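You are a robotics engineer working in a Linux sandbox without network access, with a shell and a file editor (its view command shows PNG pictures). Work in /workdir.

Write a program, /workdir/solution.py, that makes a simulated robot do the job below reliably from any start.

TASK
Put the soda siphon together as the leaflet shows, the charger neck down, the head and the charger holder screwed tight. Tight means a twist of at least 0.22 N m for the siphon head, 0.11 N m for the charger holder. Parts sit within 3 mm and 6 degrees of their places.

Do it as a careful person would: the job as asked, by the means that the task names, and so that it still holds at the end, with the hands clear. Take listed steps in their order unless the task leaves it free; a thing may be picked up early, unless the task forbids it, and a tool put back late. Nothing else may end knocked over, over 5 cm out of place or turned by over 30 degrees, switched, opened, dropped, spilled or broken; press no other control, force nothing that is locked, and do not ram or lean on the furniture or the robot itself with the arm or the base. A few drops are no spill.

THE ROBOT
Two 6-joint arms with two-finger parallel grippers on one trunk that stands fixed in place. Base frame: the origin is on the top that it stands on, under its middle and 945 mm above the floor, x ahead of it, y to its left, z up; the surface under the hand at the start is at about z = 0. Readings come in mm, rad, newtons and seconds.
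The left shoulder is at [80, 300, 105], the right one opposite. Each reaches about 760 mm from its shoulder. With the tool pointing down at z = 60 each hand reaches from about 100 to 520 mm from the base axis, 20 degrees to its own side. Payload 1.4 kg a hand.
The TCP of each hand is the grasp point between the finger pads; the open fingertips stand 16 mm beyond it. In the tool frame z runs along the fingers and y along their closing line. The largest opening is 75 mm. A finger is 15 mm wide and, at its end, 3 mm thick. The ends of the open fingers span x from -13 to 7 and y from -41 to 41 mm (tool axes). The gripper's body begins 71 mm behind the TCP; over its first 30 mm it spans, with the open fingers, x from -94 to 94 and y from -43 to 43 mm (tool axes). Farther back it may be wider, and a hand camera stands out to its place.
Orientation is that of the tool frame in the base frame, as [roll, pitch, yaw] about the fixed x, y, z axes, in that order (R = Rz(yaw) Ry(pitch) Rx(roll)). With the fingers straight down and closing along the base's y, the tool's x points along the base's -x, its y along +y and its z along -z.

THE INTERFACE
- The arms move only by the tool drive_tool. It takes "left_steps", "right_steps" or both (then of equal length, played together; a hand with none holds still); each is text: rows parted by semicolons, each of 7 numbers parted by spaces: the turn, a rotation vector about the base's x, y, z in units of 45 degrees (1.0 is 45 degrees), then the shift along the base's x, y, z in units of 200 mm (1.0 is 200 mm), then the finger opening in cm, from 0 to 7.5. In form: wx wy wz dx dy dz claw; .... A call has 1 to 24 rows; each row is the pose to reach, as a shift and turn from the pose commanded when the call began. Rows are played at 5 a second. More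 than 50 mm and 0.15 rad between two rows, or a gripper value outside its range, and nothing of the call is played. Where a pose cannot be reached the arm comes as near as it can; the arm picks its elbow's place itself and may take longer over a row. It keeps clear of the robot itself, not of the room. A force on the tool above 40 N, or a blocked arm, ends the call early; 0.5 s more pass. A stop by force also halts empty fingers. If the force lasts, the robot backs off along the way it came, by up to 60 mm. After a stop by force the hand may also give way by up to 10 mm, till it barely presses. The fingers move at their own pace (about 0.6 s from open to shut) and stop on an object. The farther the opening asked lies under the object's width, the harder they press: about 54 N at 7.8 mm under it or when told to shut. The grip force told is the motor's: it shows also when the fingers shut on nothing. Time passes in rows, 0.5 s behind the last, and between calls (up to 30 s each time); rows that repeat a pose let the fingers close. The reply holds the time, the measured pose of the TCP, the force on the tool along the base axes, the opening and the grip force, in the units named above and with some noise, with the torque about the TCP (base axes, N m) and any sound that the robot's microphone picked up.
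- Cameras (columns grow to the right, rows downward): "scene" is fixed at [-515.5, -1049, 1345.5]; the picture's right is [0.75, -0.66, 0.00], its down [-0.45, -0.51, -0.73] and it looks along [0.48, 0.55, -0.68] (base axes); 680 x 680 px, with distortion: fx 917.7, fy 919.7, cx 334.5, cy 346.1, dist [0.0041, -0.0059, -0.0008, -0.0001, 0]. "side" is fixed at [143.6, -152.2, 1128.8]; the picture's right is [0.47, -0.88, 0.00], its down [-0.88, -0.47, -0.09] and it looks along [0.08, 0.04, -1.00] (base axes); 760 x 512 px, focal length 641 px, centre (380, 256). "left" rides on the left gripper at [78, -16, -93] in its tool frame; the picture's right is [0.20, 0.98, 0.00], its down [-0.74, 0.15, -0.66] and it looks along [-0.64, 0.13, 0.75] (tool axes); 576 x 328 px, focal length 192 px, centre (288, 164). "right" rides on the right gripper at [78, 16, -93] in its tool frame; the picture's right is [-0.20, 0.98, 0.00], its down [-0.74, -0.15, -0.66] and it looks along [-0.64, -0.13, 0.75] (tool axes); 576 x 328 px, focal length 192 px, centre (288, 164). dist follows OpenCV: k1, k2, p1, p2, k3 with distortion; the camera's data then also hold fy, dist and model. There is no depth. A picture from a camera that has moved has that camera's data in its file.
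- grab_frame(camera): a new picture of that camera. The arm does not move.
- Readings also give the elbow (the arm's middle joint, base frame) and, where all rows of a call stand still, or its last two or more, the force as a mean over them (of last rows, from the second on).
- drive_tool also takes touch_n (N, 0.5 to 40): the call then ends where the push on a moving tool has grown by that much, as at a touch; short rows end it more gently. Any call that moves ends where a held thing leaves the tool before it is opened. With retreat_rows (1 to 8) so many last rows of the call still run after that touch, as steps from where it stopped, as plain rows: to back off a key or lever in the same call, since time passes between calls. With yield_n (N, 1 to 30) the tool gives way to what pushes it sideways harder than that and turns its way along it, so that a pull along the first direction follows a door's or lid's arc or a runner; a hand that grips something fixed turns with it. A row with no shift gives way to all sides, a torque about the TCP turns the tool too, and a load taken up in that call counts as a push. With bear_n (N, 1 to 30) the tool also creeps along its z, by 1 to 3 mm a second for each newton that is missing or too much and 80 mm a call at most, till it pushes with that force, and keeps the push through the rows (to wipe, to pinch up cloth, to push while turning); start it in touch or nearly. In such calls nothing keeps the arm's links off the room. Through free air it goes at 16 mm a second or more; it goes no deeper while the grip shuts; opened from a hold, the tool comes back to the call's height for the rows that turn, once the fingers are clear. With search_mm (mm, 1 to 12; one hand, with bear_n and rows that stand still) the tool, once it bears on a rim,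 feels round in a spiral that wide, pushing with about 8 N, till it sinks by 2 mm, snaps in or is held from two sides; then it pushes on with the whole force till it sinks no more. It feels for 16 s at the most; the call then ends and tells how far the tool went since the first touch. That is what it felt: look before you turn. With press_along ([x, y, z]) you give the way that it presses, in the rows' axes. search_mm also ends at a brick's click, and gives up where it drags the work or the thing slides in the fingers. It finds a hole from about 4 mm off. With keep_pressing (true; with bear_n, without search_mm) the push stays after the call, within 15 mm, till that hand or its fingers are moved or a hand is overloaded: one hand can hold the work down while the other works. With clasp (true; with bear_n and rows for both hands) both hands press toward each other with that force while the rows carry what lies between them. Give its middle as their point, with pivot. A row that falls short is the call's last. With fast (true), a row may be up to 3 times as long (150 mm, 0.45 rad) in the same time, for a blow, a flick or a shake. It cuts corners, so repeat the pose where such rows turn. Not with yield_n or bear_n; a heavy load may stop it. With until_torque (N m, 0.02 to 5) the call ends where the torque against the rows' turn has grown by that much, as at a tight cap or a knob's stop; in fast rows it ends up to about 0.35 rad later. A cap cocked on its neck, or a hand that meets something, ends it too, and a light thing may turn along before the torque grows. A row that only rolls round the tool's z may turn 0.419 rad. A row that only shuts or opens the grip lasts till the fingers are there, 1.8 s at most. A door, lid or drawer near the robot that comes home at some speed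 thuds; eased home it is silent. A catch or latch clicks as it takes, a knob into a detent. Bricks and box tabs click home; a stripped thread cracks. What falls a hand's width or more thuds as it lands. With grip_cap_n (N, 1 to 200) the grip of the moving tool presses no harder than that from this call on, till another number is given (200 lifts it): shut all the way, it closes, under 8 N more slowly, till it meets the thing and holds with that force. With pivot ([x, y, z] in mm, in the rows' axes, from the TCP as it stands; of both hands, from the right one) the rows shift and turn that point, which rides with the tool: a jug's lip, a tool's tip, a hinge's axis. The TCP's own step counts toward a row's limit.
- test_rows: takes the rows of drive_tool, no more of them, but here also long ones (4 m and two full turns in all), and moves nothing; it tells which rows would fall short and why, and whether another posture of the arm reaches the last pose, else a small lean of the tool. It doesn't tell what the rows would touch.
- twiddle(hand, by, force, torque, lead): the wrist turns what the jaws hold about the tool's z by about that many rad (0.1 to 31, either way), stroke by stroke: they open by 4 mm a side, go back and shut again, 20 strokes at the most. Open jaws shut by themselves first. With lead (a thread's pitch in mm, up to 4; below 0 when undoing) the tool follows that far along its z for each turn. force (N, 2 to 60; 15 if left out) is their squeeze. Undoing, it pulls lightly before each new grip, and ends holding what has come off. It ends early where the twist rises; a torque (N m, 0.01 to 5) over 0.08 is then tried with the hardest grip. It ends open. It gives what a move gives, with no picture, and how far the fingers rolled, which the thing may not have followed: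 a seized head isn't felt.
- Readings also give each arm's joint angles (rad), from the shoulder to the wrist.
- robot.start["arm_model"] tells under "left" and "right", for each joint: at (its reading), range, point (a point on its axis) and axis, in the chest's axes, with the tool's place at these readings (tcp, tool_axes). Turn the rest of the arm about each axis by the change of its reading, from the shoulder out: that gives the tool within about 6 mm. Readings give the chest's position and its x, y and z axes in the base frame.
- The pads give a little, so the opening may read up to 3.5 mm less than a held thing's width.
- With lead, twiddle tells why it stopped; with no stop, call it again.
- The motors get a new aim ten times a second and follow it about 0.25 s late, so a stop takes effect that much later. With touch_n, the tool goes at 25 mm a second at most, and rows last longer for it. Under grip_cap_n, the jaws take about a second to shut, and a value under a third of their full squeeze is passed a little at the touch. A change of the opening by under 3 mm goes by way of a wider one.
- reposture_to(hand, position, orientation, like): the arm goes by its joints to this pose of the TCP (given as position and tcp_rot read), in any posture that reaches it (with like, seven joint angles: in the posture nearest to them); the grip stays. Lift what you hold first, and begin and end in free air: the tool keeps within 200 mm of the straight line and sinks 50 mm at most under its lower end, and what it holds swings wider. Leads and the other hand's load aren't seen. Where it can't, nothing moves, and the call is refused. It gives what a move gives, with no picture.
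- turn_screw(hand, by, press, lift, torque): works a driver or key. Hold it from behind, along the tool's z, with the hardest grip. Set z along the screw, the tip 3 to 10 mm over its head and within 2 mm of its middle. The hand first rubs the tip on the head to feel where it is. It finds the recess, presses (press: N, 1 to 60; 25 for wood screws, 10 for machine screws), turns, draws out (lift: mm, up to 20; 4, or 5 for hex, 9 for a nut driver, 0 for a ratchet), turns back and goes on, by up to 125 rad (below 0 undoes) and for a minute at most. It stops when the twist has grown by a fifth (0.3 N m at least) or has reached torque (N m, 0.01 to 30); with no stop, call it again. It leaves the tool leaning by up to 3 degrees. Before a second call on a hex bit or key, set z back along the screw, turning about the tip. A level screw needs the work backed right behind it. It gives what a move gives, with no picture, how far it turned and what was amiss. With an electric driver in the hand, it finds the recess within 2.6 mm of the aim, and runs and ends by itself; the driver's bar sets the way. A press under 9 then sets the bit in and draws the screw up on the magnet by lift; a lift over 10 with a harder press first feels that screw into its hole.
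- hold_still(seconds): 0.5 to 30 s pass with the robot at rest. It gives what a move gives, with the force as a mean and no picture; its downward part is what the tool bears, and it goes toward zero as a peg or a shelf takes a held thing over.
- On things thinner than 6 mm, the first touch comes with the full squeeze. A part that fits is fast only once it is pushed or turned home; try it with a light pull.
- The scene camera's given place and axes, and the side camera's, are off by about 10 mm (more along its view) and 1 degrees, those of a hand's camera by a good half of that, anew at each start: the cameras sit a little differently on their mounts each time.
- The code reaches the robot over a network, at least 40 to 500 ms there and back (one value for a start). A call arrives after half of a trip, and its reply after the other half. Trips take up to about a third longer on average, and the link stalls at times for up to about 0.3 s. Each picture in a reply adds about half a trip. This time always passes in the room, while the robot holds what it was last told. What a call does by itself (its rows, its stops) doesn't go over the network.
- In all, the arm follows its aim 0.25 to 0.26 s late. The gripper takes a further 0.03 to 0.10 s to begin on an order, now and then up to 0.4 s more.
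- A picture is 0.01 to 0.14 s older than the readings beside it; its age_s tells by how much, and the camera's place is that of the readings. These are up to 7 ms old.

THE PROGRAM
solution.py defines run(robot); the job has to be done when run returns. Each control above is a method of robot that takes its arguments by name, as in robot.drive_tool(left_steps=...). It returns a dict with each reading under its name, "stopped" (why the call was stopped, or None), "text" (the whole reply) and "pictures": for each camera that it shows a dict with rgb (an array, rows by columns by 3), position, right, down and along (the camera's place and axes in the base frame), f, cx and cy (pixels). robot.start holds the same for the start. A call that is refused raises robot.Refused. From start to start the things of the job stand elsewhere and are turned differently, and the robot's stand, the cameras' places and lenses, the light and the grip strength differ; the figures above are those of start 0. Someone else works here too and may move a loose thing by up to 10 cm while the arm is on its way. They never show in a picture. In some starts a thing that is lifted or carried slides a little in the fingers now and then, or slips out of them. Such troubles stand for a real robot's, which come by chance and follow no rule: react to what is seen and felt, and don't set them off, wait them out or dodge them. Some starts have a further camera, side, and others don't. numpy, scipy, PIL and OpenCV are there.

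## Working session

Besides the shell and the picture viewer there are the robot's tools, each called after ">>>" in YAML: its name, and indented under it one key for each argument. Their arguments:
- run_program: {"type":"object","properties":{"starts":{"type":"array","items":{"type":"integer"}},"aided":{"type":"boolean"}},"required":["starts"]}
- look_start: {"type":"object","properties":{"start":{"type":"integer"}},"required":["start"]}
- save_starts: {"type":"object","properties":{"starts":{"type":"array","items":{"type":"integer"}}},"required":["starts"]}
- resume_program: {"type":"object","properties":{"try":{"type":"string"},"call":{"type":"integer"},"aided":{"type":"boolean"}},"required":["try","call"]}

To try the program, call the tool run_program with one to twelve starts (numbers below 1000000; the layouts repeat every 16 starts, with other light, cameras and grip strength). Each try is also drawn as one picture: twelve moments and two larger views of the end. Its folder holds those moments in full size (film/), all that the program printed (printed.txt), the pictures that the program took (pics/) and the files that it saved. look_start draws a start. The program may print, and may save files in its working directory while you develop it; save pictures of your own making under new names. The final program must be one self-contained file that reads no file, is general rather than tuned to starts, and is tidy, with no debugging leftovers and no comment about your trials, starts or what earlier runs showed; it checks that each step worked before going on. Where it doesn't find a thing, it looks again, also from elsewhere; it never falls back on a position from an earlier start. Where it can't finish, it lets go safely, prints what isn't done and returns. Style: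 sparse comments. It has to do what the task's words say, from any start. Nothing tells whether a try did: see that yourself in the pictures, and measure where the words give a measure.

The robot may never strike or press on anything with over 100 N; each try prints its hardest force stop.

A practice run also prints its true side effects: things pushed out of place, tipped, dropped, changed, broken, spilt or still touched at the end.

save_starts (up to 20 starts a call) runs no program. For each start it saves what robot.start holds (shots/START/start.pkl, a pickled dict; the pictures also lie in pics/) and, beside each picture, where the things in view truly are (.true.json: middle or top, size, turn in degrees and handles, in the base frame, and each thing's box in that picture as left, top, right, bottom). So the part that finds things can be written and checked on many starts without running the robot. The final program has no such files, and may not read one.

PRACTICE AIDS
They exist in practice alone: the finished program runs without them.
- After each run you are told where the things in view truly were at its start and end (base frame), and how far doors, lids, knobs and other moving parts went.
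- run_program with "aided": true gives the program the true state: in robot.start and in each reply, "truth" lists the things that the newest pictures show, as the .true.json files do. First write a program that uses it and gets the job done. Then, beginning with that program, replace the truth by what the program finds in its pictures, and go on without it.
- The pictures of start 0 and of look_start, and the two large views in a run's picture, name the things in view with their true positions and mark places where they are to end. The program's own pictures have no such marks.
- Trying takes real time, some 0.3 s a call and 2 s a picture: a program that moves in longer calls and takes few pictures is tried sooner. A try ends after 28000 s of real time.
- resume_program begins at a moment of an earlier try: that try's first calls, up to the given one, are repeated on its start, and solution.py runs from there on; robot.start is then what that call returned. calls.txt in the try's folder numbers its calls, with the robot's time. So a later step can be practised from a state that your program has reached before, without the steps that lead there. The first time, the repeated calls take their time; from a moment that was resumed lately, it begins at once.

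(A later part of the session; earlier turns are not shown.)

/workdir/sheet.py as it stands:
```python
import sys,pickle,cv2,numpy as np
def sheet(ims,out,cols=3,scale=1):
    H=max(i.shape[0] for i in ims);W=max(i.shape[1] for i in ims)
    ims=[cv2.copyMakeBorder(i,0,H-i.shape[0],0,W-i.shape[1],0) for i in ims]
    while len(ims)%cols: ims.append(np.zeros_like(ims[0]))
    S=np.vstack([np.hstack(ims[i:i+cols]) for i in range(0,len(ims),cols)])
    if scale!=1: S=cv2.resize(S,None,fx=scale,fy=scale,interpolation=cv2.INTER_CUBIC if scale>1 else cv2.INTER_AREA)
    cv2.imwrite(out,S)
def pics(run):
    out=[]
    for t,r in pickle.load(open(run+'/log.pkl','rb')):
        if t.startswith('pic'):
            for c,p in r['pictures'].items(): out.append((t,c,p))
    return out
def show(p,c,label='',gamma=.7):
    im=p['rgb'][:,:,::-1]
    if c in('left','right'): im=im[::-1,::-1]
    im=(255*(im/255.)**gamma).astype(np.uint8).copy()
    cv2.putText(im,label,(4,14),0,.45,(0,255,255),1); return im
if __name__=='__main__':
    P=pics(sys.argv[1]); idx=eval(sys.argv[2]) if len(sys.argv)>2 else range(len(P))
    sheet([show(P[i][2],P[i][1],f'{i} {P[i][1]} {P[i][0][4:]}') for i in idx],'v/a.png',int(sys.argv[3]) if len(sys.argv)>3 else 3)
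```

```bash
cd /workdir && cat src/g_job.py; cat wrap.py; cat mk.sh
```

```text
# ---------------------------------------------------------------- the siphon

@dataclass
class Thread:
    """Pitch, the twist aimed at, and where and how far off upright (degrees) the fingers turn the cap."""
    pitch: float
    twist: float
    z: float
    tilts: tuple
    force: float


@dataclass
class Fit:
    """Heights of a part's lower end over the bottle's foot: at the mouth, on the way in, put in, and when home."""
    mouth: float
    stages: tuple
    rest: float
    home: float
    thread: Thread = None


FITS = {
    'measuring sleeve': Fit(180, (170, 143), 130.3, 130.3),
    'riser tube': Fit(189.3, (179, 140, 90, 42), 29, 29),
    'siphon head': Fit(199, (186, 178, 171), 177, 171, Thread(2.0, 0.44, 64, (45, 55, 65), 40)),
    'charger': Fit(235, (225,), 217, 217),
    'charger holder': Fit(281.5, (270, 241, 233, 226), 229.5, 225, Thread(1.5, 0.36, 48, (50, 60, 70), 30))}
STEADYING = grips(BOTTLE, 40, (114, 90, 4), (122, 90, 4), (124, 95, 4))
LONGEST_STROKE, WIND_UP, FIRM_TWIST = 125 * DEG, 0.03 / DEG, 0.22

Arc = namedtuple('Arc', 'merit tilt start end')
Station = namedtuple('Station', 'merit arm grip R')


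def stacked(heights):
    """Outline and hull of the bottle with these parts on it. The charger leans loosely, so it is in the hull only."""
    shape = hull = BOTTLE
    for part, z in heights.items():
        shape, hull = shape if part.shape is CHARGER else shape.topped(part.shape, z), hull.topped(part.hull, z)
    return dict(shape=shape, hull=hull)


class Job(Handler):
    def __init__(self, robot):
        super().__init__(robot)
        self.fitted, self.to_do = {}, list(self.parts[1:])

    def stack(self, part, z):
        if z is None:
            self.fitted.pop(part, None)
        else:
            self.fitted[part], part.p, part.lost = z, None, False
        vars(self.bottle).update(stacked(self.fitted))

    # Where to work

    def seatings(self, part, keys=None, gone=()):
        fit = FITS[part.name]
        depth = fit.mouth - fit.stages[-1]
        keys = keys or [(arm, grip) for arm, grip in self.ways_to_hold(part) if grip.z > 40]
        touching = [self.bottle, part, *gone] + [self.charger] * (part is self.holder)
        return self.stances(keys, self.bottle.at(fit.stages[-1]), self.bottle.axis, [depth / 2, depth + 25], touching)

    def arc(self, arm, part, gone=()):
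        """The best slant and the azimuths between which a hand can turn a cap."""
        fit, best = FITS[part.name], Arc(-1, 0, 0, 0)
        p, opening = self.bottle.at(fit.home + fit.thread.z + 3), Grip.on(part.shape, 0, fit.thread.z, 0).opening
        azimuths = span(np.pi, 4 * DEG) + bearing(p - ARM_BASE * [1, arm.side, 1])
        for tilt in np.array(fit.thread.tilts) * DEG:
            R = slanted(level(azimuths), tilt)
            q, room = inverse(np.array([p + 0 * way_out(R), p + 55 * way_out(R)]), R, arm.side)
            ok = (room[0] > 0.08) & (room[1] > 0.02)
            ok[ok] = self.gaps(arm, q[:, ok], opening, touching=[self.bottle, part, *gone]).min((0, 2)) > 15
            for a, b in np.flatnonzero(np.diff(np.r_[0, ok, 0])).reshape(-1, 2):
                middle, swept = (azimuths[a] + azimuths[b - 1]) / 2, min(azimuths[b - 1] - azimuths[a], LONGEST_STROKE)
                merit = (swept - 30 * DEG) / (75 * DEG) - 0.2 * abs(tilt - 55 * DEG)
                best = max(best, Arc(merit, tilt, middle + swept / 2, middle - swept / 2))
        return best

    def station(self, part, gone=()):
        """The best way for one hand to steady the bottle while the other turns a cap."""
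        best = Station(-1, None, None, None)
        for arm in self.arms:
            for grip in STEADYING:
                merit, R = self.stance(arm, grip, self.bottle.p, UP, [], [self.bottle, part, *gone])
                if merit - grip.cost > max(best.merit, 0):
                    with arm.supposed_at(arm.reaching(*onto(grip, self.bottle.p, UP, R))):
                        merit = min(merit - grip.cost, self.arc(self.other(arm), part, gone).merit)
                    best = max(best, Station(merit, arm, grip, R), key=lambda station: station.merit)
        return best

    def workability(self, foot, enough):
        """How well the steps still to do would go with the bottle there."""
        merit, heights = 2, dict(self.fitted)
        for i, part in enumerate(self.to_do):
            gone = self.to_do[:i]
            with suppose(self.bottle, p=foot, axis=UP, **stacked(heights)):
                if FITS[part.name].thread:
                    merit = min(merit, self.station(part, gone).merit)
                if part not in self.fitted and merit > enough:
                    puts = self.seatings(part, gone=gone)
                    merit = min(merit, max(put.merit for put in puts.values()))
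                    if not part.lost and merit > enough:
                        direct = best_move(self.takes(part, gone=gone), puts).merit
                        merit = min(merit, max(direct, GOOD + 0.05 if part.shown == WHOLE else 0.3))
            if merit <= enough:
                break
            heights[part] = FITS[part.name].home
        return merit

    def place_bottle(self):
        """Stand the bottle where both hands can work on it, unless they can where it is."""
        bottle = self.bottle
        best = (self.workability(bottle.p, 0) if bottle.axis[2] > 0.9 else -1) + 0.15, None, None
        if best[0] > (0.35 if self.fitted else GOOD + 0.15):
            return
        takes = self.takes(bottle)
        keys = [key for key in takes if takes[key].merit > 0]
        spots = grid(np.arange(210, 420, 25.0), span(175, 25), [0])
        spots = spots[np.argsort(norm(spots - [335, 0, 0]) + 0.35 * norm(spots - bottle.p))]
        for tried, (foot, _, _) in enumerate(self.free_rests(bottle, spots)):
            puts = self.stances(keys, foot, UP, [35], [bottle])
            merit = max(best_move(takes, puts).merit, GOOD - 0.1)
            if merit > best[0]:
                best = max(best, (min(merit, self.workability(foot, best[0])), foot), key=lambda b: b[0])
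            if best[0] > 1 - 0.008 * tried:
                break
        if best[1] is not None:
            arm = self.fetch(bottle, self.stances(self.ways_to_hold(bottle), best[1], UP, [35], [bottle]))
            self.put_down(arm, best[1], UP)
            self.park(arm)

    # Putting a part in

    def over(self, arm, height):
        """The tool pose that has the held part on the bottle's axis; the holder first seeks the charger's top."""
        p = self.bottle.at(height)
        if arm.part is self.holder:
            p = p + across(self.charger.at(CHARGER.height) - p, UP) * np.clip((height - 250) / 40, 0, 0.6)
        return onto(arm.part, p, self.bottle.axis, arm.pose()[1])

    def height(self, part):
        return (part.at(0) - self.bottle.p) @ self.bottle.axis

    def expect(self, part, z):
        part.p, part.axis, part.shown = self.bottle.at(z), self.bottle.axis, WHOLE
        if part is self.charger:
            self.belief.reset(part, 3, 6 * DEG, 10)
        else:
            self.belief.reset(part, np.array([2, 2, 5]), 2 * DEG, part.shape.height)

    def watch(self, arm):
        """Both hands look at the held part and at the bottle."""
        part, bottle = arm.part, self.bottle
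        self.unsettle(part, 0.3, 0.3 * DEG)
        self.unsettle(bottle, 0.3, 0)
        beside = [self.charger] if part is self.holder and self.height(part) > 275 else []
        own, other = self.look(arm, part, bottle), self.look(self.other(arm), bottle, part, *beside)
        return own[1] or other[0], own[0] or other[1]

    def post(self, arm, earlier):
        """Send the free hand to look across the direction in which the held part's place is least sure."""
        part, fit, helper = arm.part, FITS[arm.part.name], self.other(arm)
        unsure = np.r_[np.linalg.eigh(self.belief.spread(part, self.bottle, part.at(0))[:2, :2])[1][:, 1], 0]
        p, R = self.over(arm, fit.stages[-1])
        swept = np.vstack([arm.q, arm.reaching(np.array([p, (p + arm.pose()[0]) / 2, p + 50 * way_out(R)]), R)])
        X, (foot, axis) = self.bottle.at(fit.mouth + 5), part.pose()
        with arm.supposed_at(swept), suppose(part, arm=None, p=foot, axis=axis):
            q = self.viewpoint(helper, X, [190, 220, 260], [5, 15, 30],
                               lambda ray: ray[:, 2] - 4 * (ray @ unsure) ** 2 + unlike(ray, earlier), self.bottle)
        self.travel(helper, q, FULL_OPEN)
        earlier.append(helper.gaze(X))

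    def centre(self, arm):
        """Line the held part up just over the mouth; tells how far off it may still be."""
        part, height = arm.part, FITS[arm.part.name].mouth + 5
        for _ in range(4):
            self.settle(arm, *self.over(arm, height), about=part.at(0))
            self.watch(arm)
            p, R = self.over(arm, height)
            if norm(across(p + R @ part.p - part.at(0), UP)) < 0.7 and norm(part.pose()[1] - self.bottle.axis) < 1.5 * DEG:
                break
        return np.sqrt(np.linalg.eigvalsh(self.belief.spread(part, self.bottle, part.at(0))[:2, :2])[1])

    def lower(self, arm):
        """Lower the held part stage by stage; tells whether it went in."""
        part, fit = arm.part, FITS[arm.part.name]
        for height in fit.stages:
            for _ in range(2):
                self.glide(arm, *self.over(arm, height), step=8, about=part.at(0))
                self.watch(arm)
                if self.height(part) < max(height + 4, fit.rest + 2.5):
                    break
            else:
                return False
        return True

    def insert(self, arm):
        part, fit, rays = arm.part, FITS[arm.part.name], []
        held = self.held(arm)
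        merit, R = self.seatings(part, [(arm, held)])[arm, held]
        if merit <= 0:
            raise Trouble(f'the {part.name} has turned in the hand')
        self.travel(arm, arm.reaching(*onto(part, self.bottle.at(fit.mouth + 25), self.bottle.axis, R)))
        if part is self.holder:
            self.expect(self.charger, self.fitted[self.charger])
        self.unsettle(part, 2, 3 * DEG)
        self.look(arm, part, self.bottle)
        blind = 0
        for attempt in range(6):
            self.post(arm, rays)
            bottle_seen, part_seen = self.watch(arm)
            if not (bottle_seen and part_seen):
                blind += 1
                if blind == 3:
                    self.bottle.lost = not bottle_seen
                    raise Trouble(f'the {part.name} is not seen over the bottle')
            elif (self.centre(arm) < 1.2 or attempt) and self.lower(arm):
                self.let_go(arm)
                return
            if self.height(part) < fit.mouth + 2:
                self.nudge(arm, (fit.mouth + 6 - self.height(part)) * UP, step=10)
        raise Trouble(f'the {part.name} does not go in')

    def seated(self, part, z, posted=None):
        """Whether a part is seen to sit on the bottle at height z. If it sits amiss, its pose is kept."""
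        self.stack(part, None)
        self.expect(part, z)
        X, rays, sightings = self.bottle.at((z + part.shape.height + 130) / 2), [], 0
        for attempt in range(3):
            arm = posted or self.arms[attempt % 2]
            if posted:
                self.look(self.other(arm), self.bottle, part)
            else:
                self.park(self.other(arm))
                self.travel(arm, self.viewpoint(arm, X, [200, 230, 260], [15, 25, 35],
                                                lambda ray: 2 * ray[:, 2] + unlike(ray, rays), part, self.bottle), FULL_OPEN)
            posted = None
            rays.append(arm.gaze(X))
            bottle_seen, part_seen = self.look(arm, self.bottle, part)
            sightings += part_seen
            off, lean = self.height(part) - z, norm(part.axis - self.bottle.axis)
            aside = norm(across(part.at(max(FITS[part.name].stages[0] - z, 0)) - self.bottle.p, self.bottle.axis))
            if bottle_seen and part_seen and abs(off) < 2.5 and aside < 4 and lean < (14 if part is self.charger else 5) * DEG:
                self.stack(part, z)
                return True
        part.lost = sightings < 2 or off < -3
        return False

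    def fit(self, part, again):
        rest = FITS[part.name].rest
        if again and (part.p is None or self.on_bottle(part)) and self.seated(part, rest):
            return
        self.park(*self.arms)
        if part.lost:
            self.locate(part)
        self.place_bottle()
        arm = self.fetch(part, self.seatings(part))
        self.insert(arm)
        if not self.seated(part, rest, self.other(arm)):
            raise Trouble(f'the {part.name} does not sit right')

    # Screwing a cap on

    def ring(self, arm, part, arc, azimuths, press=0):
        p = self.bottle.at(self.fitted[part] + FITS[part.name].thread.z)
        return arm.reaching(p - np.multiply.outer(press, UP), slanted(level(np.array(azimuths)), arc.tilt))

    def stroke(self, arm, part, arc, angle, force):
        """Shut the jaws on the cap at the arc's start and turn it."""
        t = np.linspace(0, 1, int(angle / (7 * DEG)) + 2)
        q = self.ring(arm, part, arc, arc.start - angle * t, t * angle / (60 * DEG))
        self.play(arm, np.vstack([q[:1], q[:1], q]), openings=[arm.grip.opening] + [0] * (len(q) + 1), grip_cap_n=force)
        if arm.width < arm.grip.width - 5:
            raise Trouble(f'the fingers have slipped off the {part.name}')

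    def swing_back(self, arm, part, arc, angle):
        """Open the jaws, go back by the angle turned, and look again."""
        fit = FITS[part.name]
        self.stack(part, max(self.fitted[part] - angle / (2 * np.pi) * fit.thread.pitch, fit.home))
        q = self.ring(arm, part, arc, np.linspace(arc.start - angle, arc.start, int(angle / (16 * DEG)) + 2))
        path = np.vstack([arm.q + arm.slack, q[1:], q[-1:]])
        self.play(arm, path, openings=[arm.grip.opening] * len(path), fast=True)
        self.belief.loosen(self.bottle, np.array([0.7, 0.7, 0]), 0.2 * DEG, 115)
        self.look(arm, self.bottle)

    def snug(self, arm, part, arc):
        """Turn on in small steps, with the hardest grip, until both arms feel the twist."""
        aim, steady, swept, strain = FITS[part.name].thread.twist, self.other(arm), 0, 0
        while swept < 7 * np.pi:
            self.stroke(arm, part, arc, 0, 200)
            angle, step = 0, 8 * DEG
            while angle + step <= arc.start - arc.end:
                self.play(arm, self.ring(arm, part, arc, arc.start - angle - step * np.array([0.5, 1, 1, 1]), 1), keep=1)
                angle, twist = angle + step, (arm.torque[2] - steady.torque[2]) / 2
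                strain += step * max(twist - FIRM_TWIST, 0)
                if twist > aim or strain > 2.5 * DEG:
                    return
                step = np.clip((aim - twist) / WIND_UP, 3 * DEG, (10 if swept + angle < np.pi / 2 else 16) * DEG)
            swept += angle
            self.swing_back(arm, part, arc, angle)
        raise Trouble(f'the {part.name} does not get tight')

    def tighten(self, part):
        fit = FITS[part.name]
        self.charger.p = None if self.charger in self.fitted else self.charger.p
        self.park(*self.arms)
        self.place_bottle()
        merit, steady, grip, R = self.station(part)
        if merit <= 0:
            raise Trouble(f'the hands find no room to screw the {part.name} on')
        self.approach(steady, self.bottle, grip, R)
        self.shut(steady, self.bottle)
        self.belief.loosen(self.bottle, np.array([1.5, 1.5, 0]), 0.3 * DEG, 115)
        self.look(steady, self.bottle)
        arm = self.other(steady)
        arc = self.arc(arm, part)
        if arc.merit <= 0:
            raise Trouble(f'the {arm.name} hand has no room to turn the {part.name}')
        grip = Grip.on(self.bottle.shape, fit.thread.force, self.fitted[part] + fit.thread.z, arc.tilt / DEG)
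        self.approach(arm, self.bottle, grip, slanted(level(arc.start), arc.tilt))
        while (free := (self.fitted[part] - fit.home) / fit.thread.pitch * 2 * np.pi - 20 * DEG) > 5 * DEG:
            angle = free / np.ceil(free / (arc.start - arc.end))
            self.stroke(arm, part, arc, angle, grip.force)
            self.swing_back(arm, part, arc, angle)
        self.snug(arm, part, arc)
        self.withdraw(arm)
        self.withdraw(steady)
        self.belief.loosen(self.bottle, np.array([3, 3, 0]), 0.3 * DEG)
        if not self.seated(part, fit.home):
            if not part.lost and self.height(part) < fit.rest + 2.5:
                self.stack(part, np.clip(self.height(part) - 1, fit.home, fit.rest))
            raise Trouble(f'the {part.name} is not screwed home')

    # The whole job

    def mount(self, part):
        for attempt in range(8):
            try:
                self.empty_hands()
                if self.bottle.lost:
                    self.locate(self.bottle)
                if part not in self.fitted:
                    self.fit(part, attempt > 0)
                if FITS[part.name].thread:
                    self.tighten(part)
                return
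            except Trouble as trouble:
                print(f'{part.name}: {trouble}')
        raise Trouble(f'giving up on the {part.name}')

    def clear_away(self):
        for _ in range(3):
            with suppress(Trouble):
                return self.empty_hands()
        for arm in self.arms:
            with suppress(Trouble):
                if arm.part:
                    self.let_go(arm)
                self.park(arm)

    def assemble(self):
        try:
            self.survey()
            while self.to_do:
                self.mount(self.to_do[0])
                print(f'The {self.to_do.pop(0).name} is in place.')
        except Trouble as trouble:
            print(f'Not done: {", ".join(part.name for part in self.to_do)} ({trouble}).')
        self.clear_away()


def run(robot):
    Job(robot).assemble()
# ---- development wrapper
import pickle,time,traceback,os,copy
np.set_printoptions(precision=1,suppress=True,linewidth=200)
NM={'siphon bottle':'bottle','measuring sleeve':'sleeve','riser tube':'riser','gas charger':'charger','siphon head':'head','charger holder':'holder'}
KEY={'bottle':'bottle','measuring sleeve':'sleeve','riser tube':'riser','charger':'charger','siphon head':'head','charger holder':'holder'}
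class Dev:
    def __init__(s,robot):
        s.r=robot; s.start=robot.start; s.Refused=robot.Refused; s.T={}; s.n=0; s.f=open('dev.txt','w',buffering=1); s.lf=open('calls.pkl','wb'); s.w=None; s.t0=time.time(); s.t=0; s.truth(robot.start); os.makedirs('ov',exist_ok=True); s.keep('start',{},robot.start); s.hook=None
    def keep(s,name,kw,rep): pickle.dump((name,kw,rep),s.lf); s.lf.flush()
    def truth(s,rep):
        s.fresh=set()
        for t in rep.get('truth',[]): s.T[NM.get(t['name'],t['name'])]=t; s.fresh.add(NM.get(t['name'],t['name']))
    def say(s,*a): print(f'[{s.n} {time.time()-s.t0:.0f}s]',*a,file=s.f)
    def __getattr__(s,name):
        def call(**kw):
            rep=getattr(s.r,name)(**kw); s.n+=1; s.truth(rep); s.keep(name,kw,rep)
            if name!='grab_frame':
                h='left' if 'left_steps' in kw else 'right'; rows=kw.get(h+'_steps','').split(';'); s.t=rep.get('time_s',0)
                last=np.array(rows[-1].split(),float) if rows[0] else np.zeros(7)
                snd=[l for l in rep['text'].split('\n') if not l.startswith(('left_','right_','time_s','chest','truth','left joints allow','right joints allow','stopped'))]
                s.say(name[:5],h[0],len(rows),'d',last[3:6]*200,'w%.0f'%(45*norm(last[:3])),{k:v for k,v in kw.items() if 'steps' not in k} or '','P',np.array(rep[h+'_position']),'F',np.array(rep[h+'_force']),'Tz',rep[h+'_ft_torque'][2],rep[('left' if h=='right' else 'right')+'_ft_torque'][2],'g',rep[h+'_gripper_width'],rep[h+'_gripper_force'],'STOP '+rep['stopped'] if rep['stopped'] else '','SND '+' '.join(snd)[:200] if ''.join(snd).strip() else '')
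            return rep
        return call
def brief(x):
    if isinstance(x,(Arm,Part)): return x.name.split()[-1]
    if isinstance(x,Grip): return f'{x.z:.0f}/{np.arctan2(-x.axis[0],-x.axis[2])/DEG:.0f}'
    if isinstance(x,np.ndarray): return f'az{bearing(-x[:,0])/DEG:.0f}' if x.shape==(3,3) else str(x) if x.size<7 else '..'
    if isinstance(x,(tuple,list)): return '('+','.join(brief(y) for y in x[:7])+')'
    if isinstance(x,(float,np.floating)): return f'{x:.2f}'
    return '..' if isinstance(x,(dict,Shot)) else str(x)
def spy(w,dev):
    dev.w=w; w.dev=dev; hv=w.hand_view; see=w.see; sight=w.sight; picture=w.picture; ids={}
    def pic(arm): p=picture(arm); p['id']=dev.n; return p
    def hand_view(arm,pic):
        v=hv(arm,pic); v.im=(255*(pic['rgb'][:,:,::-1]/255.)**.7).astype(np.uint8).copy(); v.id=pic.get('id',0); v.txt=arm.name[0]+str(v.id)
        if not os.path.exists(f'ov/{v.id:04d}.jpg'): dump(v)
        return v
    def dump(v):
        im=v.im[::-1,::-1].copy(); cv2.putText(im,v.txt,(4,14),0,.45,(0,255,255),1); cv2.imwrite(f'ov/{v.id:04d}.jpg',im,[cv2.IMWRITE_JPEG_QUALITY,95])
    def sight2(arm,view,part,*a,**k):
        s=sight(arm,view,part,*a,**k); dev.s=s; return s
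    def see2(arm,view,part,*a,**k):
        ok=see(arm,view,part,*a,**k); s=dev.s; key=KEY[part.name]
        X,_=view.visible(*view.edge_points(part.shape,s.p,s.axis,part.shown))
        for u in np.round(view.pixels(X)).astype(int) if len(X) else []: view.im[u[1],u[0]]=(0,255,0) if ok else (0,0,255)
        view.txt+=f' {key[:3]} {s.quality:.2f}'; dump(view); t=dev.T.get(key) if key in dev.fresh and view.id==dev.n else None
        dev.say('   see',arm.name[0],key,bool(ok),f'q{s.quality:.2f} n{s.count}','sh',s.shift,'rot',rotvec(s.R)/DEG,'est',part.at(90 if part is w.bottle else part.shape.height/2),part.pose()[1][:2]/DEG,*(['true',t['centre'],t['tilt']] if t else []))
        return ok
    w.hand_view,w.see,w.sight,w.picture=hand_view,see2,sight2,pic
    def trace(name,pre=True):
        f=getattr(w,name)
        def g(*a,**k):
            if pre: dev.say('>>',name,*[brief(x) for x in a],f't={dev.t:.0f}')
            if dev.hook: dev.hook(name,*a)
            try: r=f(*a,**k)
            except Trouble as e:
                if not hasattr(e,'said'): dev.say('TROUBLE',name,e); e.said=1
                raise
            if r is not None: dev.say('<<',name,brief(r))
            return r
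        setattr(w,name,g)
    for n in 'survey mount locate approach pick put_down insert post lower seated tighten snug let_go clear_away'.split(): trace(n)
    for n in 'centre detour find travel withdraw'.split(): trace(n,False)
    watch=w.watch
    def watch2(arm):
        r=watch(arm); part=arm.part; b=w.bottle; h=w.height(part); z=max(FITS[part.name].mouth-h,0) if not FITS[part.name].thread else 0
        dev.say('OFFSET',across(part.at(z)-b.p,b.axis)[:2],'h %.1f'%h,(part.pose()[1]-b.axis)[:2]/DEG); return r
    w.watch=watch2
    seated=w.seated; stack=w.stack
    def stack2(part,z):
        if z is not None and part.p is not None: dev.say('SEAT',part.name,'dz %.1f'%(w.height(part)-z),'top off',across(part.at(part.shape.height)-w.bottle.p,w.bottle.axis)[:2],'lean',(part.axis-w.bottle.axis)[:2]/DEG)
        stack(part,z)
    w.stack=stack2
HOOK=None
def run(robot):
    dev=Dev(robot)
    try:
        w=Job(dev); spy(w,dev)
        if HOOK: HOOK(w,dev)
        w.assemble()
    except Exception: dev.say(traceback.format_exc()); print(traceback.format_exc()[-900:])
    dev.say('END',f't={dev.t:.0f} cpu={time.process_time():.0f}')
#!/bin/bash
cd /workdir; cat src/[a-z]_*.py wrap.py "$@" > solution.py
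```

```bash
cd /workdir && cat mock.py; cat rp.py; cat lg.sh; cat lead.py; cat ovm.py; ls runs | tail -30
```

```text
# crude stand-in for the robot: kinematics, rule-based contacts and a flat renderer.  mock.py LAYOUT SEED [events]
import pickle,sys,os,json,time,glob,shutil
N,SEED=int(sys.argv[1]),int(sys.argv[2]); EV=sys.argv[3:]
D=f'/workdir/runs/m{N}_{SEED}'; shutil.rmtree(D,ignore_errors=True); os.makedirs(D); src=open('/workdir/solution.py').read(); os.chdir(D); open('solution.py','w').write(src); exec(compile(src,D+'/solution.py','exec'))
rng=np.random.default_rng(SEED); INV={v:k for k,v in NM.items()}
class Mock:
    class Refused(Exception): pass
    def __init__(s):
        st=pickle.load(open(f'/workdir/shots/{N}/start.pkl','rb')); T={}
        for f in glob.glob(f'/workdir/shots/{N}/pics/000_*.true.json'):
            for t in json.load(open(f))['things']: T[NM.get(t['name'],t['name'])]=t
        w=s.w=World(); w.note(st); s.t=0; s.seat={}; s.turned={}; s.hits={}; s.cap={}; s.tz={}; s.twist={}; s.ev=list(EV)
        for k in NM.values(): getattr(w,k).p=np.r_[T[k]['centre'][:2],round(T[k]['foot_top_z'][0])].astype(float)
        w.block.p=np.array(T['parts block']['centre'],float); w.block.R=turn(UP*T['parts block']['yaw']*DEG)
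        x,y=T['leaflet']['centre'][:2]; yaw=(T['leaflet']['yaw']+90)*DEG; s.board=BOARD@turn(yaw*UP).T+[x,y,0]
        w.leaflet.R=turn(yaw*UP)@basis(unit(BOARD[3]-BOARD[0]),[0,-1,0]); w.leaflet.p=s.board.mean(0)+46*w.leaflet.R[:,2]
        for a in w.arms: a.error[:6]=rng.normal(size=6)*JOINT_OFFSET*.9; a.cmd=forward(a.read,a.side); a.eye=a.eye+rng.normal(size=3)*2; a.on=None; s.tz[a]=0
        s.start=s.reply(); s.start['pictures']={a.name:s.render(a) for a in w.arms}
    def reply(s,stopped=None):
        r=dict(text='',stopped=stopped,time_s=s.t)
        for a in s.w.arms: r.update({a.name+'_joint angles':np.insert(a.read,2,0),a.name+'_position':forward(a.read,a.side)[0],a.name+'_gripper_width':round(a.width,1),a.name+'_gripper_force':0,a.name+'_force':[0,0,0],a.name+'_ft_torque':[0,0,round(s.tz[a]+rng.normal()*.04,2)]})
        return r
    def grab_frame(s,camera):
        s.t+=.5; return {'pictures':{camera:s.render(getattr(s.w,camera))},'truth':[dict(name=INV[KEY[p.name]],centre=p.at(p.shape.height/2).round(),tilt=round(np.arccos(min(p.pose()[1][2],1))/DEG)) for p in s.w.parts]}
    def render(s,a):
        w=s.w; p,R=a.pose(); eye=p+R@a.eye; C=a.lens@R.T; im=np.full((656,1152,3),(170,150,125),np.uint8); items=[]
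        def col(c,k=0): return np.array([182,162,137])*np.exp(np.linalg.solve(TINTS.T,c)+k)-12
        def add(X,c,key=None): items.append((norm(X.mean(0)-eye) if key is None else key,X,c))
        ring=level(np.arange(32)*np.pi/16)
        def pieces(part,z0=-1):
            q,ax=part.pose(); rr=ring@turn(swing(UP,ax+1e-9)).T; P=part.shape.profile; out=[]
            for (r0,h0),(r1,h1) in zip(P[:-1],P[1:]):
                if h1-h0>.3 and h1>z0: h0=max(h0,z0); out.append((q+ax*(h0+h1)/2,np.vstack([q+h0*ax+r0*rr,q+h1*ax+r1*rr]),col(part.colour[0],.28+.08*(r0>12))*(.8 if part is w.sleeve and r0<12 else 1),max(r0,r1)))
            return out
        bz=w.bottle.pose()[0]
        for part in w.parts:
            q,ax=part.pose(); z0=-1
            if w.block.gap(q+ax*2)<0: z0=52-q[2]
            inb=part is not w.bottle and norm((q-bz)[:2])<6 and ax[2]>.9
            if inb and not FITS[part.name].thread: z0=FITS[part.name].mouth+bz[2]-q[2]
            for m,X,c,r in pieces(part,z0): add(X,c,norm(m-eye)-(120 if inb and FITS[part.name].thread else 0)-(40 if z0>0 and not inb else 0)-(40 if part is w.holder and inb else 0))
        B=w.block.p+(grid([-1,1],[-1,1],[-1,1])*BLOCK_HALF)@w.block.R.T; d=norm(w.block.p-eye); add(B,col([-.7,.22,.24]),d+20); add(B[1::2],col([-.3,.22,.24]),d+19); add(s.board,col([.3,0,0]),2000)
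        for b in w.other(a).balls(): add(b[:3]+ring@C*b[3]*.8,(50,50,50))
        for f in finger_corners(a.width)+[HOUSING]: add(p+f@R.T,(45,45,45),-500)
        for _,X,c in sorted(items,key=lambda i:-i[0]):
            L=(X-eye)@C.T; 
            if (L[:,2]<5).any():
                if (L[:,2]>5).sum()<2 or len(X)==32: continue
                L[:,2]=np.maximum(L[:,2],5)
            uv=np.clip((L[:,:2]/L[:,2:]*192+[288,164])*2-.5,-2e4,2e4); cv2.fillConvexPoly(im,cv2.convexHull(np.round(uv*16).astype(np.int32)),np.clip(c,0,255).tolist(),8,4)
        im=np.clip(cv2.resize(im,(576,328),interpolation=cv2.INTER_AREA)+rng.normal(size=(328,576,3))*1.5,0,255).astype(np.uint8)
        return dict(rgb=im,position=eye,right=C[0],down=C[1],along=C[2],f=192.,cx=288.,cy=164.)
    def lay(s,part,xy=None,az=None):
        m=part.at(part.shape.height/2)*[1,1,0] if xy is None else np.r_[xy,0]; ax=part.pose()[1]; az=(bearing(ax) if abs(ax[2])<.8 else rng.uniform(0,6.28)) if az is None else az
        part.arm=None; part.p,part.axis=part.shape.lying(az); part.p=part.p+m
        for _ in range(200):
            b=part.balls()
            if min((o.gap(b[:,:3])-b[:,3]).min() for o in s.w.solids(part))>2: break
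            part.p=part.p+np.r_[rng.normal(size=2)*8,0]
        print('   mock: lying',part.name,part.at(part.shape.height/2).round(),round(az/DEG))
    def release(s,a):
        part,b=a.part,s.w.bottle; part.p,part.axis=part.pose(); part.arm=a.part=None
        if part is not b and norm((part.p-b.p)[:2])<6 and 10<part.p[2]<FITS[part.name].mouth-1: s.seat[part]=FITS[part.name].rest; s.turned[part]=0
        elif part.axis[2]>.98 and part.p[2]<(25 if part is b else 8) and part not in(s.w.riser,s.w.charger): part.p[2]=0; part.axis=UP
        else: s.lay(part)
    def drive_tool(s,**kw):
        w=s.w; a=w.left if 'left_steps' in kw else w.right; rows=np.array([r.split() for r in kw[a.name+'_steps'].split(';')],float); b=w.bottle
        P=a.cmd[0]+np.vstack([[0,0,0],rows[:,3:6]*200]); Rs=turn(np.vstack([[0,0,0],rows[:,:3]*np.pi/4]))@a.cmd[1]; x,y=strides(P,Rs); k=3 if kw.get('fast') else 1
        if len(rows)>24 or x.max()>50*k or y.max()>.15*k or rows[:,6].max()>7.5: print('   mock: REFUSED',x.max(),y.max()); raise s.Refused('too long')
        s.t+=len(rows)*.2+.9; stop=None
        for p,R,op in zip(P[1:],Rs[1:],rows[:,6]*10):
            az0=bearing(-a.pose()[1][:,0]); q,room=inverse(p,R,a.side); q=np.clip(q,JOINT_LOW-.035,JOINT_HIGH+.035)
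            if room<-.05: s.hits['reach '+a.name]=(round(room,2),dev_n())
            a.cmd=p,R; a.read=q+rng.normal(size=6)*.0007; part=a.part
            if part:
                tip=part.at(0); floor=0 if part.pose()[1][2]>.9 else -99
                if part is not b and norm((tip-b.p)[:2])<16 and tip[2]>10:
                    f=FITS[part.name]; floor=f.rest if a.inside or norm((tip-b.p)[:2])<(5 if f.thread else 1.6) else f.mouth; a.inside=max(tip[2],floor)<f.mouth-.5
                if tip[2]<floor: a.read=inverse(p+UP*(floor-tip[2]),R,a.side)[0]
                for e in s.ev:
                    if e=='drop:'+KEY[part.name] and rng.uniform()<.12:
                        s.ev.remove(e); s.release(a); a.width=0; a.cmd=forward(a.read,a.side); return s.reply('stopped in row 3: the held thing left the tool')
                    if e=='slide:'+KEY[part.name] and rng.uniform()<.1: s.ev.remove(e); T=turn([0,5*DEG,0]); part.p=T@part.p+[2,0,2]; part.axis=T@part.axis
            if a.on is not None and a.on in s.seat:
                c=a.on; th=FITS[c.name].thread; s.turned[c]=min(s.turned[c]+((az0-bearing(-a.pose()[1][:,0]))/DEG+180)%360-180,1080+17); tw=max(s.turned[c]-1080,0)*.03
                s.tz[a],s.tz[w.other(a)]=tw,-tw; s.twist[c.name]=round(max(s.twist.get(c.name,0),tw),2); s.seat[c]=FITS[c.name].rest-min(s.turned[c],1080)/360*th.pitch
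                if w.other(a).on is not b: s.hits['unheld']=dev_n()
            tcp,Rt=a.pose()
            for e in list(s.ev):
                if e[:4] in('move','topp'):
                    o=getattr(w,e.split(':')[1])
                    if norm(o.at(o.shape.height)-tcp)<90:
                        s.ev.remove(e); xy=o.p[:2]+level(rng.uniform(0,6.28))[:2]*90
                        if e[0]=='t': s.lay(o,xy)
                        else: o.p=np.r_[xy,0]; print('   mock: moved',o.name,xy.round())
            if op>a.width:
                if a.part: s.release(a)
                if a.on in s.turned: s.turned[a.on]=min(s.turned[a.on],1080)
                a.on=None; a.width=op; s.tz={x:0 for x in s.tz}
            elif not a.part and a.on is None and op<a.width:
                was=a.width; a.width=op
                for o in sorted(w.parts,key=lambda o:-o.shape.radius_at(np.clip((tcp-o.at(0))@o.axis,0,o.shape.height-3))):
                    z=(tcp-o.at(0))@o.pose()[1]; g=Rt.T@(o.at(z)-tcp); r=float(o.shape.radius_at(min(z,o.shape.height-3)))
                    if op<2*r and 0<z<o.shape.height+8 and abs(g[1])+r<was/2+1 and norm(g[[0,2]])<13:
                        a.width=2*r-1.2
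                        if abs(g[1])>3: s.hits['offcentre '+o.name]=(g.round(1).tolist(),dev_n())
                        if o in s.seat and FITS[o.name].thread and w.other(a).on is b or o is b and kw.get('grip_cap_n')==40 and z<130 and len(s.seat)>2: a.on=o
                        else: ax=unit(Rt.T@o.axis*[1,0,1]); o.p,o.axis,o.arm,a.part=g*[1,0,1]-z*ax,ax,a,o; a.inside=s.seat.pop(o,None) is not None
                        break
            for o,z in s.seat.items(): o.p,o.axis=b.at(z),b.pose()[1]
            X,rad=arm_balls(a.q,a.side,a.width)
            def hit(n,g):
                if g<0 and g<s.hits.get(n,(0,))[0]: s.hits[n]=(round(g,1),dev_n())
            for o in w.solids(a.part,w.stands[a is w.right]):
                g=o.gap(X,hull=True)-rad; near=isinstance(o,Part) and norm(across(tcp-o.at(0),o.pose()[1]))<45; nm=getattr(o,'name','box')
                hit(f'{a.name} {nm}',g[:-16].min() if near else g.min())
                if a.part and o not in s.seat and o is not b and not(o is w.block and a.part.at(0)[2]<53): L=a.part.balls(); hit(f'load {nm}',(o.gap(tcp+L[:,:3]@Rt.T)-L[:,3]).min()+3)
            hit('arms',(ball_gap(X,np.vstack([w.other(a).balls(),MAST]))-rad).min()); hit('table',(tcp+np.vstack(finger_corners(a.width))@Rt.T)[:,2].min()); hit('table body',(X[:-16,2]-rad[:-16]).min())
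        return s.reply(stop)
def dev_n(): return DEV.n
_D=Dev
def Dev(r):
    global DEV; DEV=_D(r); DEV.keep=lambda *a:0; return DEV
m=Mock(); t=time.time(); import io,contextlib; buf=io.StringIO()
with contextlib.redirect_stdout(buf): run(m)
print(N,SEED,EV,'seated',len(m.seat),m.twist,'hits',m.hits,f'sim {m.t:.0f} calls {DEV.n} cpu {time.time()-t:.0f}','unused',m.ev); print(''.join('     '+l+'\n' for l in buf.getvalue().split('\n') if l and 'is in place' not in l),end='')
import resource; print("maxrss",resource.getrusage(resource.RUSAGE_SELF).ru_maxrss//1024)
# replay a run through the program it was made with and dump every sighting:  rp.py SOLUTION RUN
import sys,pickle,os
sol,run_=sys.argv[1:3]; src=open(sol).read(); D=f'/workdir/runs/{run_}'; os.makedirs(D+'/rp',exist_ok=True); f=open(D+'/calls.pkl','rb'); os.chdir(D+'/rp'); exec(src)
class Rob:
    class Refused(Exception): pass
    def __init__(s): s.start=pickle.load(f)[2]; s.n=0
    def __getattr__(s,name):
        def call(**kw):
            n,k,rep=pickle.load(f); s.n+=1
            assert n==name and set(k)==set(kw),(s.n,n,name)
            for p in rep.get('pictures',{}).values(): p['id']=s.n
            s.truth=rep.get('truth',[]); return rep
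        return call
r=Rob(); w=Job(r); out=open(D+'/sights.pkl','wb'); sight=w.sight; hv=w.hand_view
def hand_view(arm,pic): v=hv(arm,pic); v.id=pic.get('id',0); return v
def desc(s): return ('box',s.half,s.p,s.R) if isinstance(s,Box) else (s.name,s.shape.profile,*s.pose())
def sight2(arm,view,part):
    s=sight(arm,view,part); p,axis=part.pose(); d=w.belief.doubt(part,arm,part.at(np.clip(part.shown,0,part.shape.height).mean()),axis)
    pickle.dump(dict(id=view.id,now=r.n,arm=arm.name,eye=view.eye,R=view.R,white=view.white,balls=view.balls,free=np.packbits(view.free>0),solids=[desc(x) for x in view.solids],name=part.name,fitted={k.name:v for k,v in w.fitted.items()},held=part.arm and part.arm.name,p=p,axis=axis,doubt=d,shown=part.shown,q=s.quality,n=s.count,sp=s.p,sa=s.axis,truth=r.truth),out); return s
w.sight,w.hand_view=sight2,hand_view
try: w.assemble()
except Exception as e: print(run_,'diverged',r.n,repr(e))
print(run_,'done',r.n)
#!/bin/bash
# lg.sh RUN from to [grep]
awk -v a=$2 -v b=$3 '{n=substr($1,2)+0; if ($1 !~ /^\[/ || (n>=a && n<=b)) print}' /workdir/runs/$1*/dev.txt | grep -E "${4:-.}" | sed -E 's/ +/ /g; s/\[ /[/g; s/ \]/]/g; s/\.0([],])/\1/g; s/ [0-9]+s\]/]/' | cut -c1-${W:-190}
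import sys,pickle,numpy as np
from scipy.spatial.transform import Rotation as Ro
np.set_printoptions(precision=1,suppress=True,linewidth=200)
for run in sys.argv[1:]:
    f=open(f'runs/{run}/calls.pkl','rb'); st=pickle.load(f)[2]; C={h:[np.array(st[h+'_position']),Ro.from_euler('xyz',st[h+'_tcp_rot'])] for h in('left','right')}; L={h:[] for h in C}; n=0
    while 1:
        try: name,kw,r=pickle.load(f)
        except EOFError: break
        n+=1
        for h in C:
            if h+'_steps' in kw:
                row=np.array(kw[h+'_steps'].split(';')[-1].split(),float); C[h]=[C[h][0]+row[3:6]*200,Ro.from_rotvec(row[:3]*np.pi/4)*C[h][1]]; M=[np.array(r[h+'_position']),Ro.from_euler('xyz',r[h+'_tcp_rot'])]
                if r['stopped']: C[h]=M
                L[h].append([n,*(C[h][0]-M[0]),np.degrees((C[h][1]*M[1].inv()).magnitude()),*r[h+'_force'],r[h+'_gripper_width']])
    for h in C:
        A=np.array(L[h]); print(run,h,'lead med',np.median(A[:,1:5],0),'p5',np.percentile(A[:,1:5],5,0),'p95',np.percentile(A[:,1:5],95,0),'F p1/p99',np.percentile(A[:,7],[1,99]))
        if run.endswith('177') and h=='right': print(A[(A[:,0]>27)&(A[:,0]<58)])
import sys,glob,cv2
from sheet import sheet
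ims=[]
for a in sys.argv[1:]:
    run,ids=a.split(':'); F=sorted(glob.glob(f'runs/{run}/ov/*.jpg'))
    for i in ids.split(','):
        lo,hi=(int(x) for x in (i.split('-')*2)[:2] ) if '-' in i else (int(i),)*2
        ims+=[cv2.imread(f) for f in F if lo<=int(f[-8:-4])<=hi]
sheet(ims[:15],'v/a.png',3,1)
013_start41
013_start57
013_start73
013_start89
014_start160
014_start161
014_start162
014_start163
014_start164
014_start165
014_start166
014_start167
014_start168
014_start170
014_start171
014_start172
015_start177
015_start178
015_start179
015_start180
015_start181
015_start182
015_start183
015_start184
015_start185
015_start187
m0_1
m1_1
m5_1
m9_1
```

```bash
cd /workdir && tail -32 runs/015_start177/dev.txt | cut -c1-210; echo; grep -nE "TROUBLE|>> (pick|put_down|locate|mount)" runs/015_start187/dev.txt | cut -c1-150; tail -4 v/rp.txt
```

```text
[500 1795s]    see r bottle True q0.73 n82 sh [-0.8  1.  -1.1] rot [-0.1  0.6  0. ] est [310.1  52.8  87.8] [-0.6 -0.3] true [299.0, 52.0, 90.0] 0
[501 1797s]    see l bottle True q0.58 n105 sh [ 1.7 -1.5 -1.3] rot [-0.9 -0.5 -0. ] est [310.1  52.7  87.8] [-0.6 -0.3] true [299.0, 52.0, 90.0] 0
[501 1797s]    see l holder True q0.75 n57 sh [ 3.5 -1.1 -2. ] rot [-0.1 -0.6  0. ] est [308.3  50.9 269.7] [-0.6  0. ] true [300.0, 50.0, 269.0] 1
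[501 1797s] OFFSET [ 0.1 -1. ] h 239.4 [-0.   0.3]
[502 1799s] drive r 1 d [-0.8  0.8 -7.3] w0  P [302.3  54.9 290.1] F [0.3 1.5 3.9] Tz -0.03 0.0 g 32.4 29.5  
[503 1801s]    see r holder True q0.67 n83 sh [-0.1  0.   0. ] rot [0.1 0.4 0. ] est [308.1  51.6 265.8] [-0.8 -0.6] true [300.0, 51.0, 266.0] 1
[503 1801s]    see r bottle True q0.71 n86 sh [ 0.7  0.9 -1.2] rot [0.  0.1 0. ] est [310.   52.7  87.8] [-0.6 -0.3] true [299.0, 52.0, 90.0] 0
[504 1804s]    see l bottle True q0.59 n92 sh [ 1.6 -1.  -1. ] rot [-1.  -0.7 -0. ] est [310.2  52.7  87.8] [-0.6 -0.3] true [299.0, 52.0, 90.0] 0
[504 1804s]    see l holder True q0.79 n64 sh [ 2.2 -1.3 -0.9] rot [-0.4 -0.6 -0. ] est [308.4  51.8 265.9] [-0.9 -0.6] true [299.0, 51.0, 266.0] 1
[504 1804s] OFFSET [0.3 0.2] h 235.7 [-0.3 -0.4]
[505 1806s] drive r 2 d [ 0.1  0.2 -7.7] w0  P [302.2  56.  285.6] F [1.3 0.7 3. ] Tz -0.02 0.02 g 32.5 29.7  
[506 1808s]    see r holder True q0.72 n86 sh [-1.1 -1.1  0.5] rot [-0.3  0.6  0. ] est [308.5  52.6 261.2] [-1.1 -1.1] true [300.0, 52.0, 262.0] 0
[506 1808s]    see r bottle True q0.67 n84 sh [ 0.2  0.3 -1.7] rot [ 0.8 -0.8  0. ] est [310.1  52.7  87.7] [-0.6 -0.3] true [300.0, 52.0, 90.0] 0
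[507 1811s]    see l bottle True q0.57 n88 sh [ 0.9 -0.5  0.1] rot [-0.8 -0.4 -0. ] est [310.2  52.7  87.7] [-0.6 -0.3] true [300.0, 52.0, 90.0] 0
[507 1811s]    see l holder True q0.78 n61 sh [ 1.3 -2.1 -0.6] rot [-1.5  0.3 -0. ] est [308.5  52.2 262.5] [-0.9 -0.8] true [300.0, 52.0, 262.0] 0
[507 1811s] OFFSET [0.2 0.7] h 232.3 [-0.3 -0.5]
[508 1814s] drive r 1 d [ 0.2  0.3 -2.3] w0  P [302.4  56.  285.4] F [-1.6  0.   1.2] Tz -0.03 0.05 g 32.4 29.9  
[509 1816s]    see r holder True q0.73 n84 sh [-0.8 -0.7  0.5] rot [ 1.2 -0.5  0. ] est [308.9  51.9 263.1] [-1.5 -1.3] true [300.0, 52.0, 262.0] 0
[509 1816s]    see r bottle True q0.66 n87 sh [1.1 0.3 0.2] rot [-0. -0.  0.] est [310.5  52.5  87.7] [-0.6 -0.3] true [300.0, 52.0, 90.0] 0
[510 1819s]    see l bottle True q0.58 n88 sh [ 1.4 -1.1 -0.4] rot [-0.9 -0.6 -0. ] est [310.6  52.4  87.7] [-0.6 -0.3] true [300.0, 52.0, 90.0] 0
[510 1819s]    see l holder True q0.78 n63 sh [ 1.6 -1.8 -0.8] rot [-1.5  0.2 -0. ] est [308.7  51.8 262.3] [-1.1 -0.8] true [300.0, 52.0, 262.0] 0
[510 1819s] OFFSET [0.3 0.6] h 232.1 [-0.4 -0.5]
[510 1819s] << lower False
[511 1822s] drive r 6 d [-0.  -0.3 61.8] w1  P [303.   54.8 339.2] F [-1.2 -1.6 -3. ] Tz -0.03 0.02 g 32.4 29.2  
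[511 1822s] TROUBLE insert the charger holder does not go in
[512 1825s] drive l 6 d [ 36.6 183.5  -1.7] w41  P [268.9 325.4 286.3] F [ 0.9 -0.5  1.4] Tz -0.07 0.0 g 75.0 0.0  
[512 1825s] TROUBLE mount giving up on the charger holder
[512 1825s] >> clear_away t=878
[512 1825s] >> let_go right t=878
[513 1827s] drive r 2 d [0. 0. 0.] w0  P [302.2  54.9 339.8] F [-0.5 -1.3 -1.5] Tz 0.0 -0.01 g 61.5 0.0  
[513 1827s] TROUBLE withdraw the right arm cannot reach
[513 1827s] END t=880 cpu=265

46:[28 244s] >> mount sleeve t=84
48:[29 261s] >> pick left bottle 183/35 az-22 t=105
62:[41 289s] TROUBLE pick the bottle slipped out of the left hand
66:[44 294s] >> locate bottle t=128
89:[70 586s] >> pick left bottle 181/50 az-22 t=279
104:[83 610s] >> put_down left [335.   0.   0.] [0. 0. 1.] t=299
121:[97 638s] >> pick left sleeve 57/35 az23 t=322
128:[100 647s] TROUBLE approach the measuring sleeve is not where it was
130:[101 650s] >> locate sleeve t=330
137:[107 681s] >> pick left sleeve 55/90 az45 t=352
152:[119 711s] TROUBLE travel the measuring sleeve slipped out of the left hand
156:[122 719s] >> locate sleeve t=378
165:[128 752s] >> pick left sleeve 12/-125 az114 t=401
182:[143 781s] TROUBLE approach stopped in row 1 (left hand): the force on the tool passed its limit at 42 N (the readings are from after the stop); t
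186:[145 793s] >> pick left sleeve 12/-125 az114 t=436
200:[157 816s] TROUBLE approach stopped in row 1 (left hand): the force on the tool passed its limit at 42 N (the readings are from after the stop); t
204:[159 825s] >> pick left sleeve 12/-125 az114 t=463
219:[172 849s] TROUBLE approach stopped in row 1 (left hand): the force on the tool passed its limit at 43 N (the readings are from after the stop); t
224:[175 861s] >> pick left sleeve 12/-125 az114 t=492
240:[189 883s] TROUBLE approach stopped in row 1 (left hand): the force on the tool passed its limit at 45 N (the readings are from after the stop); t
244:[191 892s] >> pick left sleeve 12/-125 az114 t=522
258:[203 912s] TROUBLE approach stopped in row 1 (left hand): the force on the tool passed its limit at 42 N (the readings are from after the stop); t
259:[203 912s] TROUBLE mount giving up on the measuring sleeve
The siphon head is in place.
The charger is in place.
The charger holder is in place.
015_start180 done 513
```

```bash
cd /workdir && grep -h "SEAT" runs/015_*/dev.txt | sed -E 's/^\[[0-9]+ [0-9]+s\] //' | sort -k2,3 -s | awk '{print}' | cut -c1-100 | head -90
```

```text
SEAT charger dz 2.4 top off [ 0.6 -0.7] lean [ 0.4 -0.4]
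SEAT charger dz 2.3 top off [-3.4  6.4] lean [-3.   6.6]
SEAT charger dz 0.0 top off [ 1.1 -1.3] lean [-0.4  0.5]
SEAT charger dz 1.5 top off [ 0.5 -1.7] lean [ 0.1 -0.2]
SEAT charger dz 1.2 top off [-4.1  6.1] lean [-4.4  7.1]
SEAT charger dz 0.4 top off [0.  0.3] lean [0.2 0. ]
SEAT charger dz 1.7 top off [ 1.2 -1.1] lean [ 1.6 -1.6]
SEAT charger dz 2.1 top off [-0.6  3.5] lean [-0.7  4.4]
SEAT charger holder dz 2.5 top off [-0.6  0.3] lean [-0.7  0.2]
SEAT charger holder dz 0.5 top off [-1.1  0.7] lean [-0.8  0.9]
SEAT charger holder dz 2.4 top off [0.3 0.6] lean [-0.2  0.4]
SEAT charger holder dz 1.0 top off [1.4 1.8] lean [-0.1  1.5]
SEAT charger holder dz 2.2 top off [0.8 0.4] lean [0.4 0.3]
SEAT charger holder dz 1.4 top off [ 0.9 -0.6] lean [0.4 1.3]
SEAT charger holder dz 2.1 top off [0.2 0.7] lean [0.  0.1]
SEAT charger holder dz 0.4 top off [0.1 0.5] lean [-0.2  0.7]
SEAT charger holder dz 2.5 top off [0.3 0.2] lean [-0.3  1. ]
SEAT charger holder dz 2.0 top off [ 0.1 -0.4] lean [-1.6  0.3]
SEAT charger holder dz 2.5 top off [-0.9  0.8] lean [-1.5  0.6]
SEAT charger holder dz 1.3 top off [-0.3  1.3] lean [-1.4  1.7]
SEAT charger holder dz 2.3 top off [0.3 0.5] lean [-0.5 -0.1]
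SEAT charger holder dz 1.6 top off [0.5 1.2] lean [-1.5  0.4]
SEAT measuring sleeve dz -0.5 top off [-0.2  0.3] lean [0.1 0.2]
SEAT measuring sleeve dz -0.4 top off [-0.3 -0.3] lean [-1.1  0.8]
SEAT measuring sleeve dz 0.2 top off [ 0.3 -0.2] lean [0.9 0. ]
SEAT measuring sleeve dz -0.4 top off [0.  0.4] lean [-0.5  0.6]
SEAT measuring sleeve dz -0.7 top off [0.7 0.1] lean [-0.5  0.3]
SEAT measuring sleeve dz 0.8 top off [-0.2  0.4] lean [-0.7  0.1]
SEAT measuring sleeve dz 0.3 top off [-1.3  0.4] lean [0.7 0.9]
SEAT measuring sleeve dz 0.1 top off [-0.2  0.5] lean [-1.3  0.1]
SEAT measuring sleeve dz -0.3 top off [-0.2 -0.2] lean [-0.6  0.6]
SEAT riser tube dz 0.2 top off [-0.3  1. ] lean [-1.4  0.2]
SEAT riser tube dz 0.1 top off [-0.4 -0.3] lean [-1.   0.2]
SEAT riser tube dz -0.1 top off [ 0.1 -0.2] lean [-1.2  1. ]
SEAT riser tube dz -0.1 top off [-0.3  0.5] lean [0.5 0.1]
SEAT riser tube dz -0.4 top off [0.  0.7] lean [-0.1 -0.6]
SEAT riser tube dz -0.3 top off [0.3 1. ] lean [-0.  -0.2]
SEAT riser tube dz -0.2 top off [-1.5 -0.6] lean [0.3 0.1]
SEAT riser tube dz -0.5 top off [-0.4  0.6] lean [-0.2  0. ]
SEAT riser tube dz -0.1 top off [-0.5  0.4] lean [-0.5 -0. ]
SEAT siphon head dz -0.8 top off [0.9 0.8] lean [-0.1  1.6]
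SEAT siphon head dz -1.1 top off [ 0.1 -1. ] lean [ 0.5 -0.8]
SEAT siphon head dz -0.8 top off [ 0.1 -1. ] lean [ 0.3 -0.6]
SEAT siphon head dz -1.0 top off [-0.5 -0.3] lean [-2.1  2.2]
SEAT siphon head dz 0.0 top off [ 0.3 -0.9] lean [-0.1  0.4]
SEAT siphon head dz -1.6 top off [ 1.5 -0.7] lean [-1.   1.9]
SEAT siphon head dz -0.5 top off [ 0.7 -0.2] lean [-0.4  1.8]
SEAT siphon head dz -1.9 top off [ 0.9 -0.5] lean [-1.7  1. ]
SEAT siphon head dz 1.1 top off [-0.1 -0.1] lean [-0.2  0.4]
SEAT siphon head dz -1.5 top off [ 0.6 -0.5] lean [-0.   0.5]
SEAT siphon head dz -0.4 top off [-1.4  1.3] lean [-0.6  1. ]
SEAT siphon head dz -0.4 top off [-0.8 -0.8] lean [-1.5  1.8]
SEAT siphon head dz -1.8 top off [0.3 0.1] lean [ 0.1 -1. ]
SEAT siphon head dz -1.5 top off [1.6 0.9] lean [-1.1  2.2]
SEAT siphon head dz -0.2 top off [ 0.9 -0.9] lean [0.  0.1]
SEAT siphon head dz 0.0 top off [ 0.6 -0.8] lean [-0.9  1.3]
```

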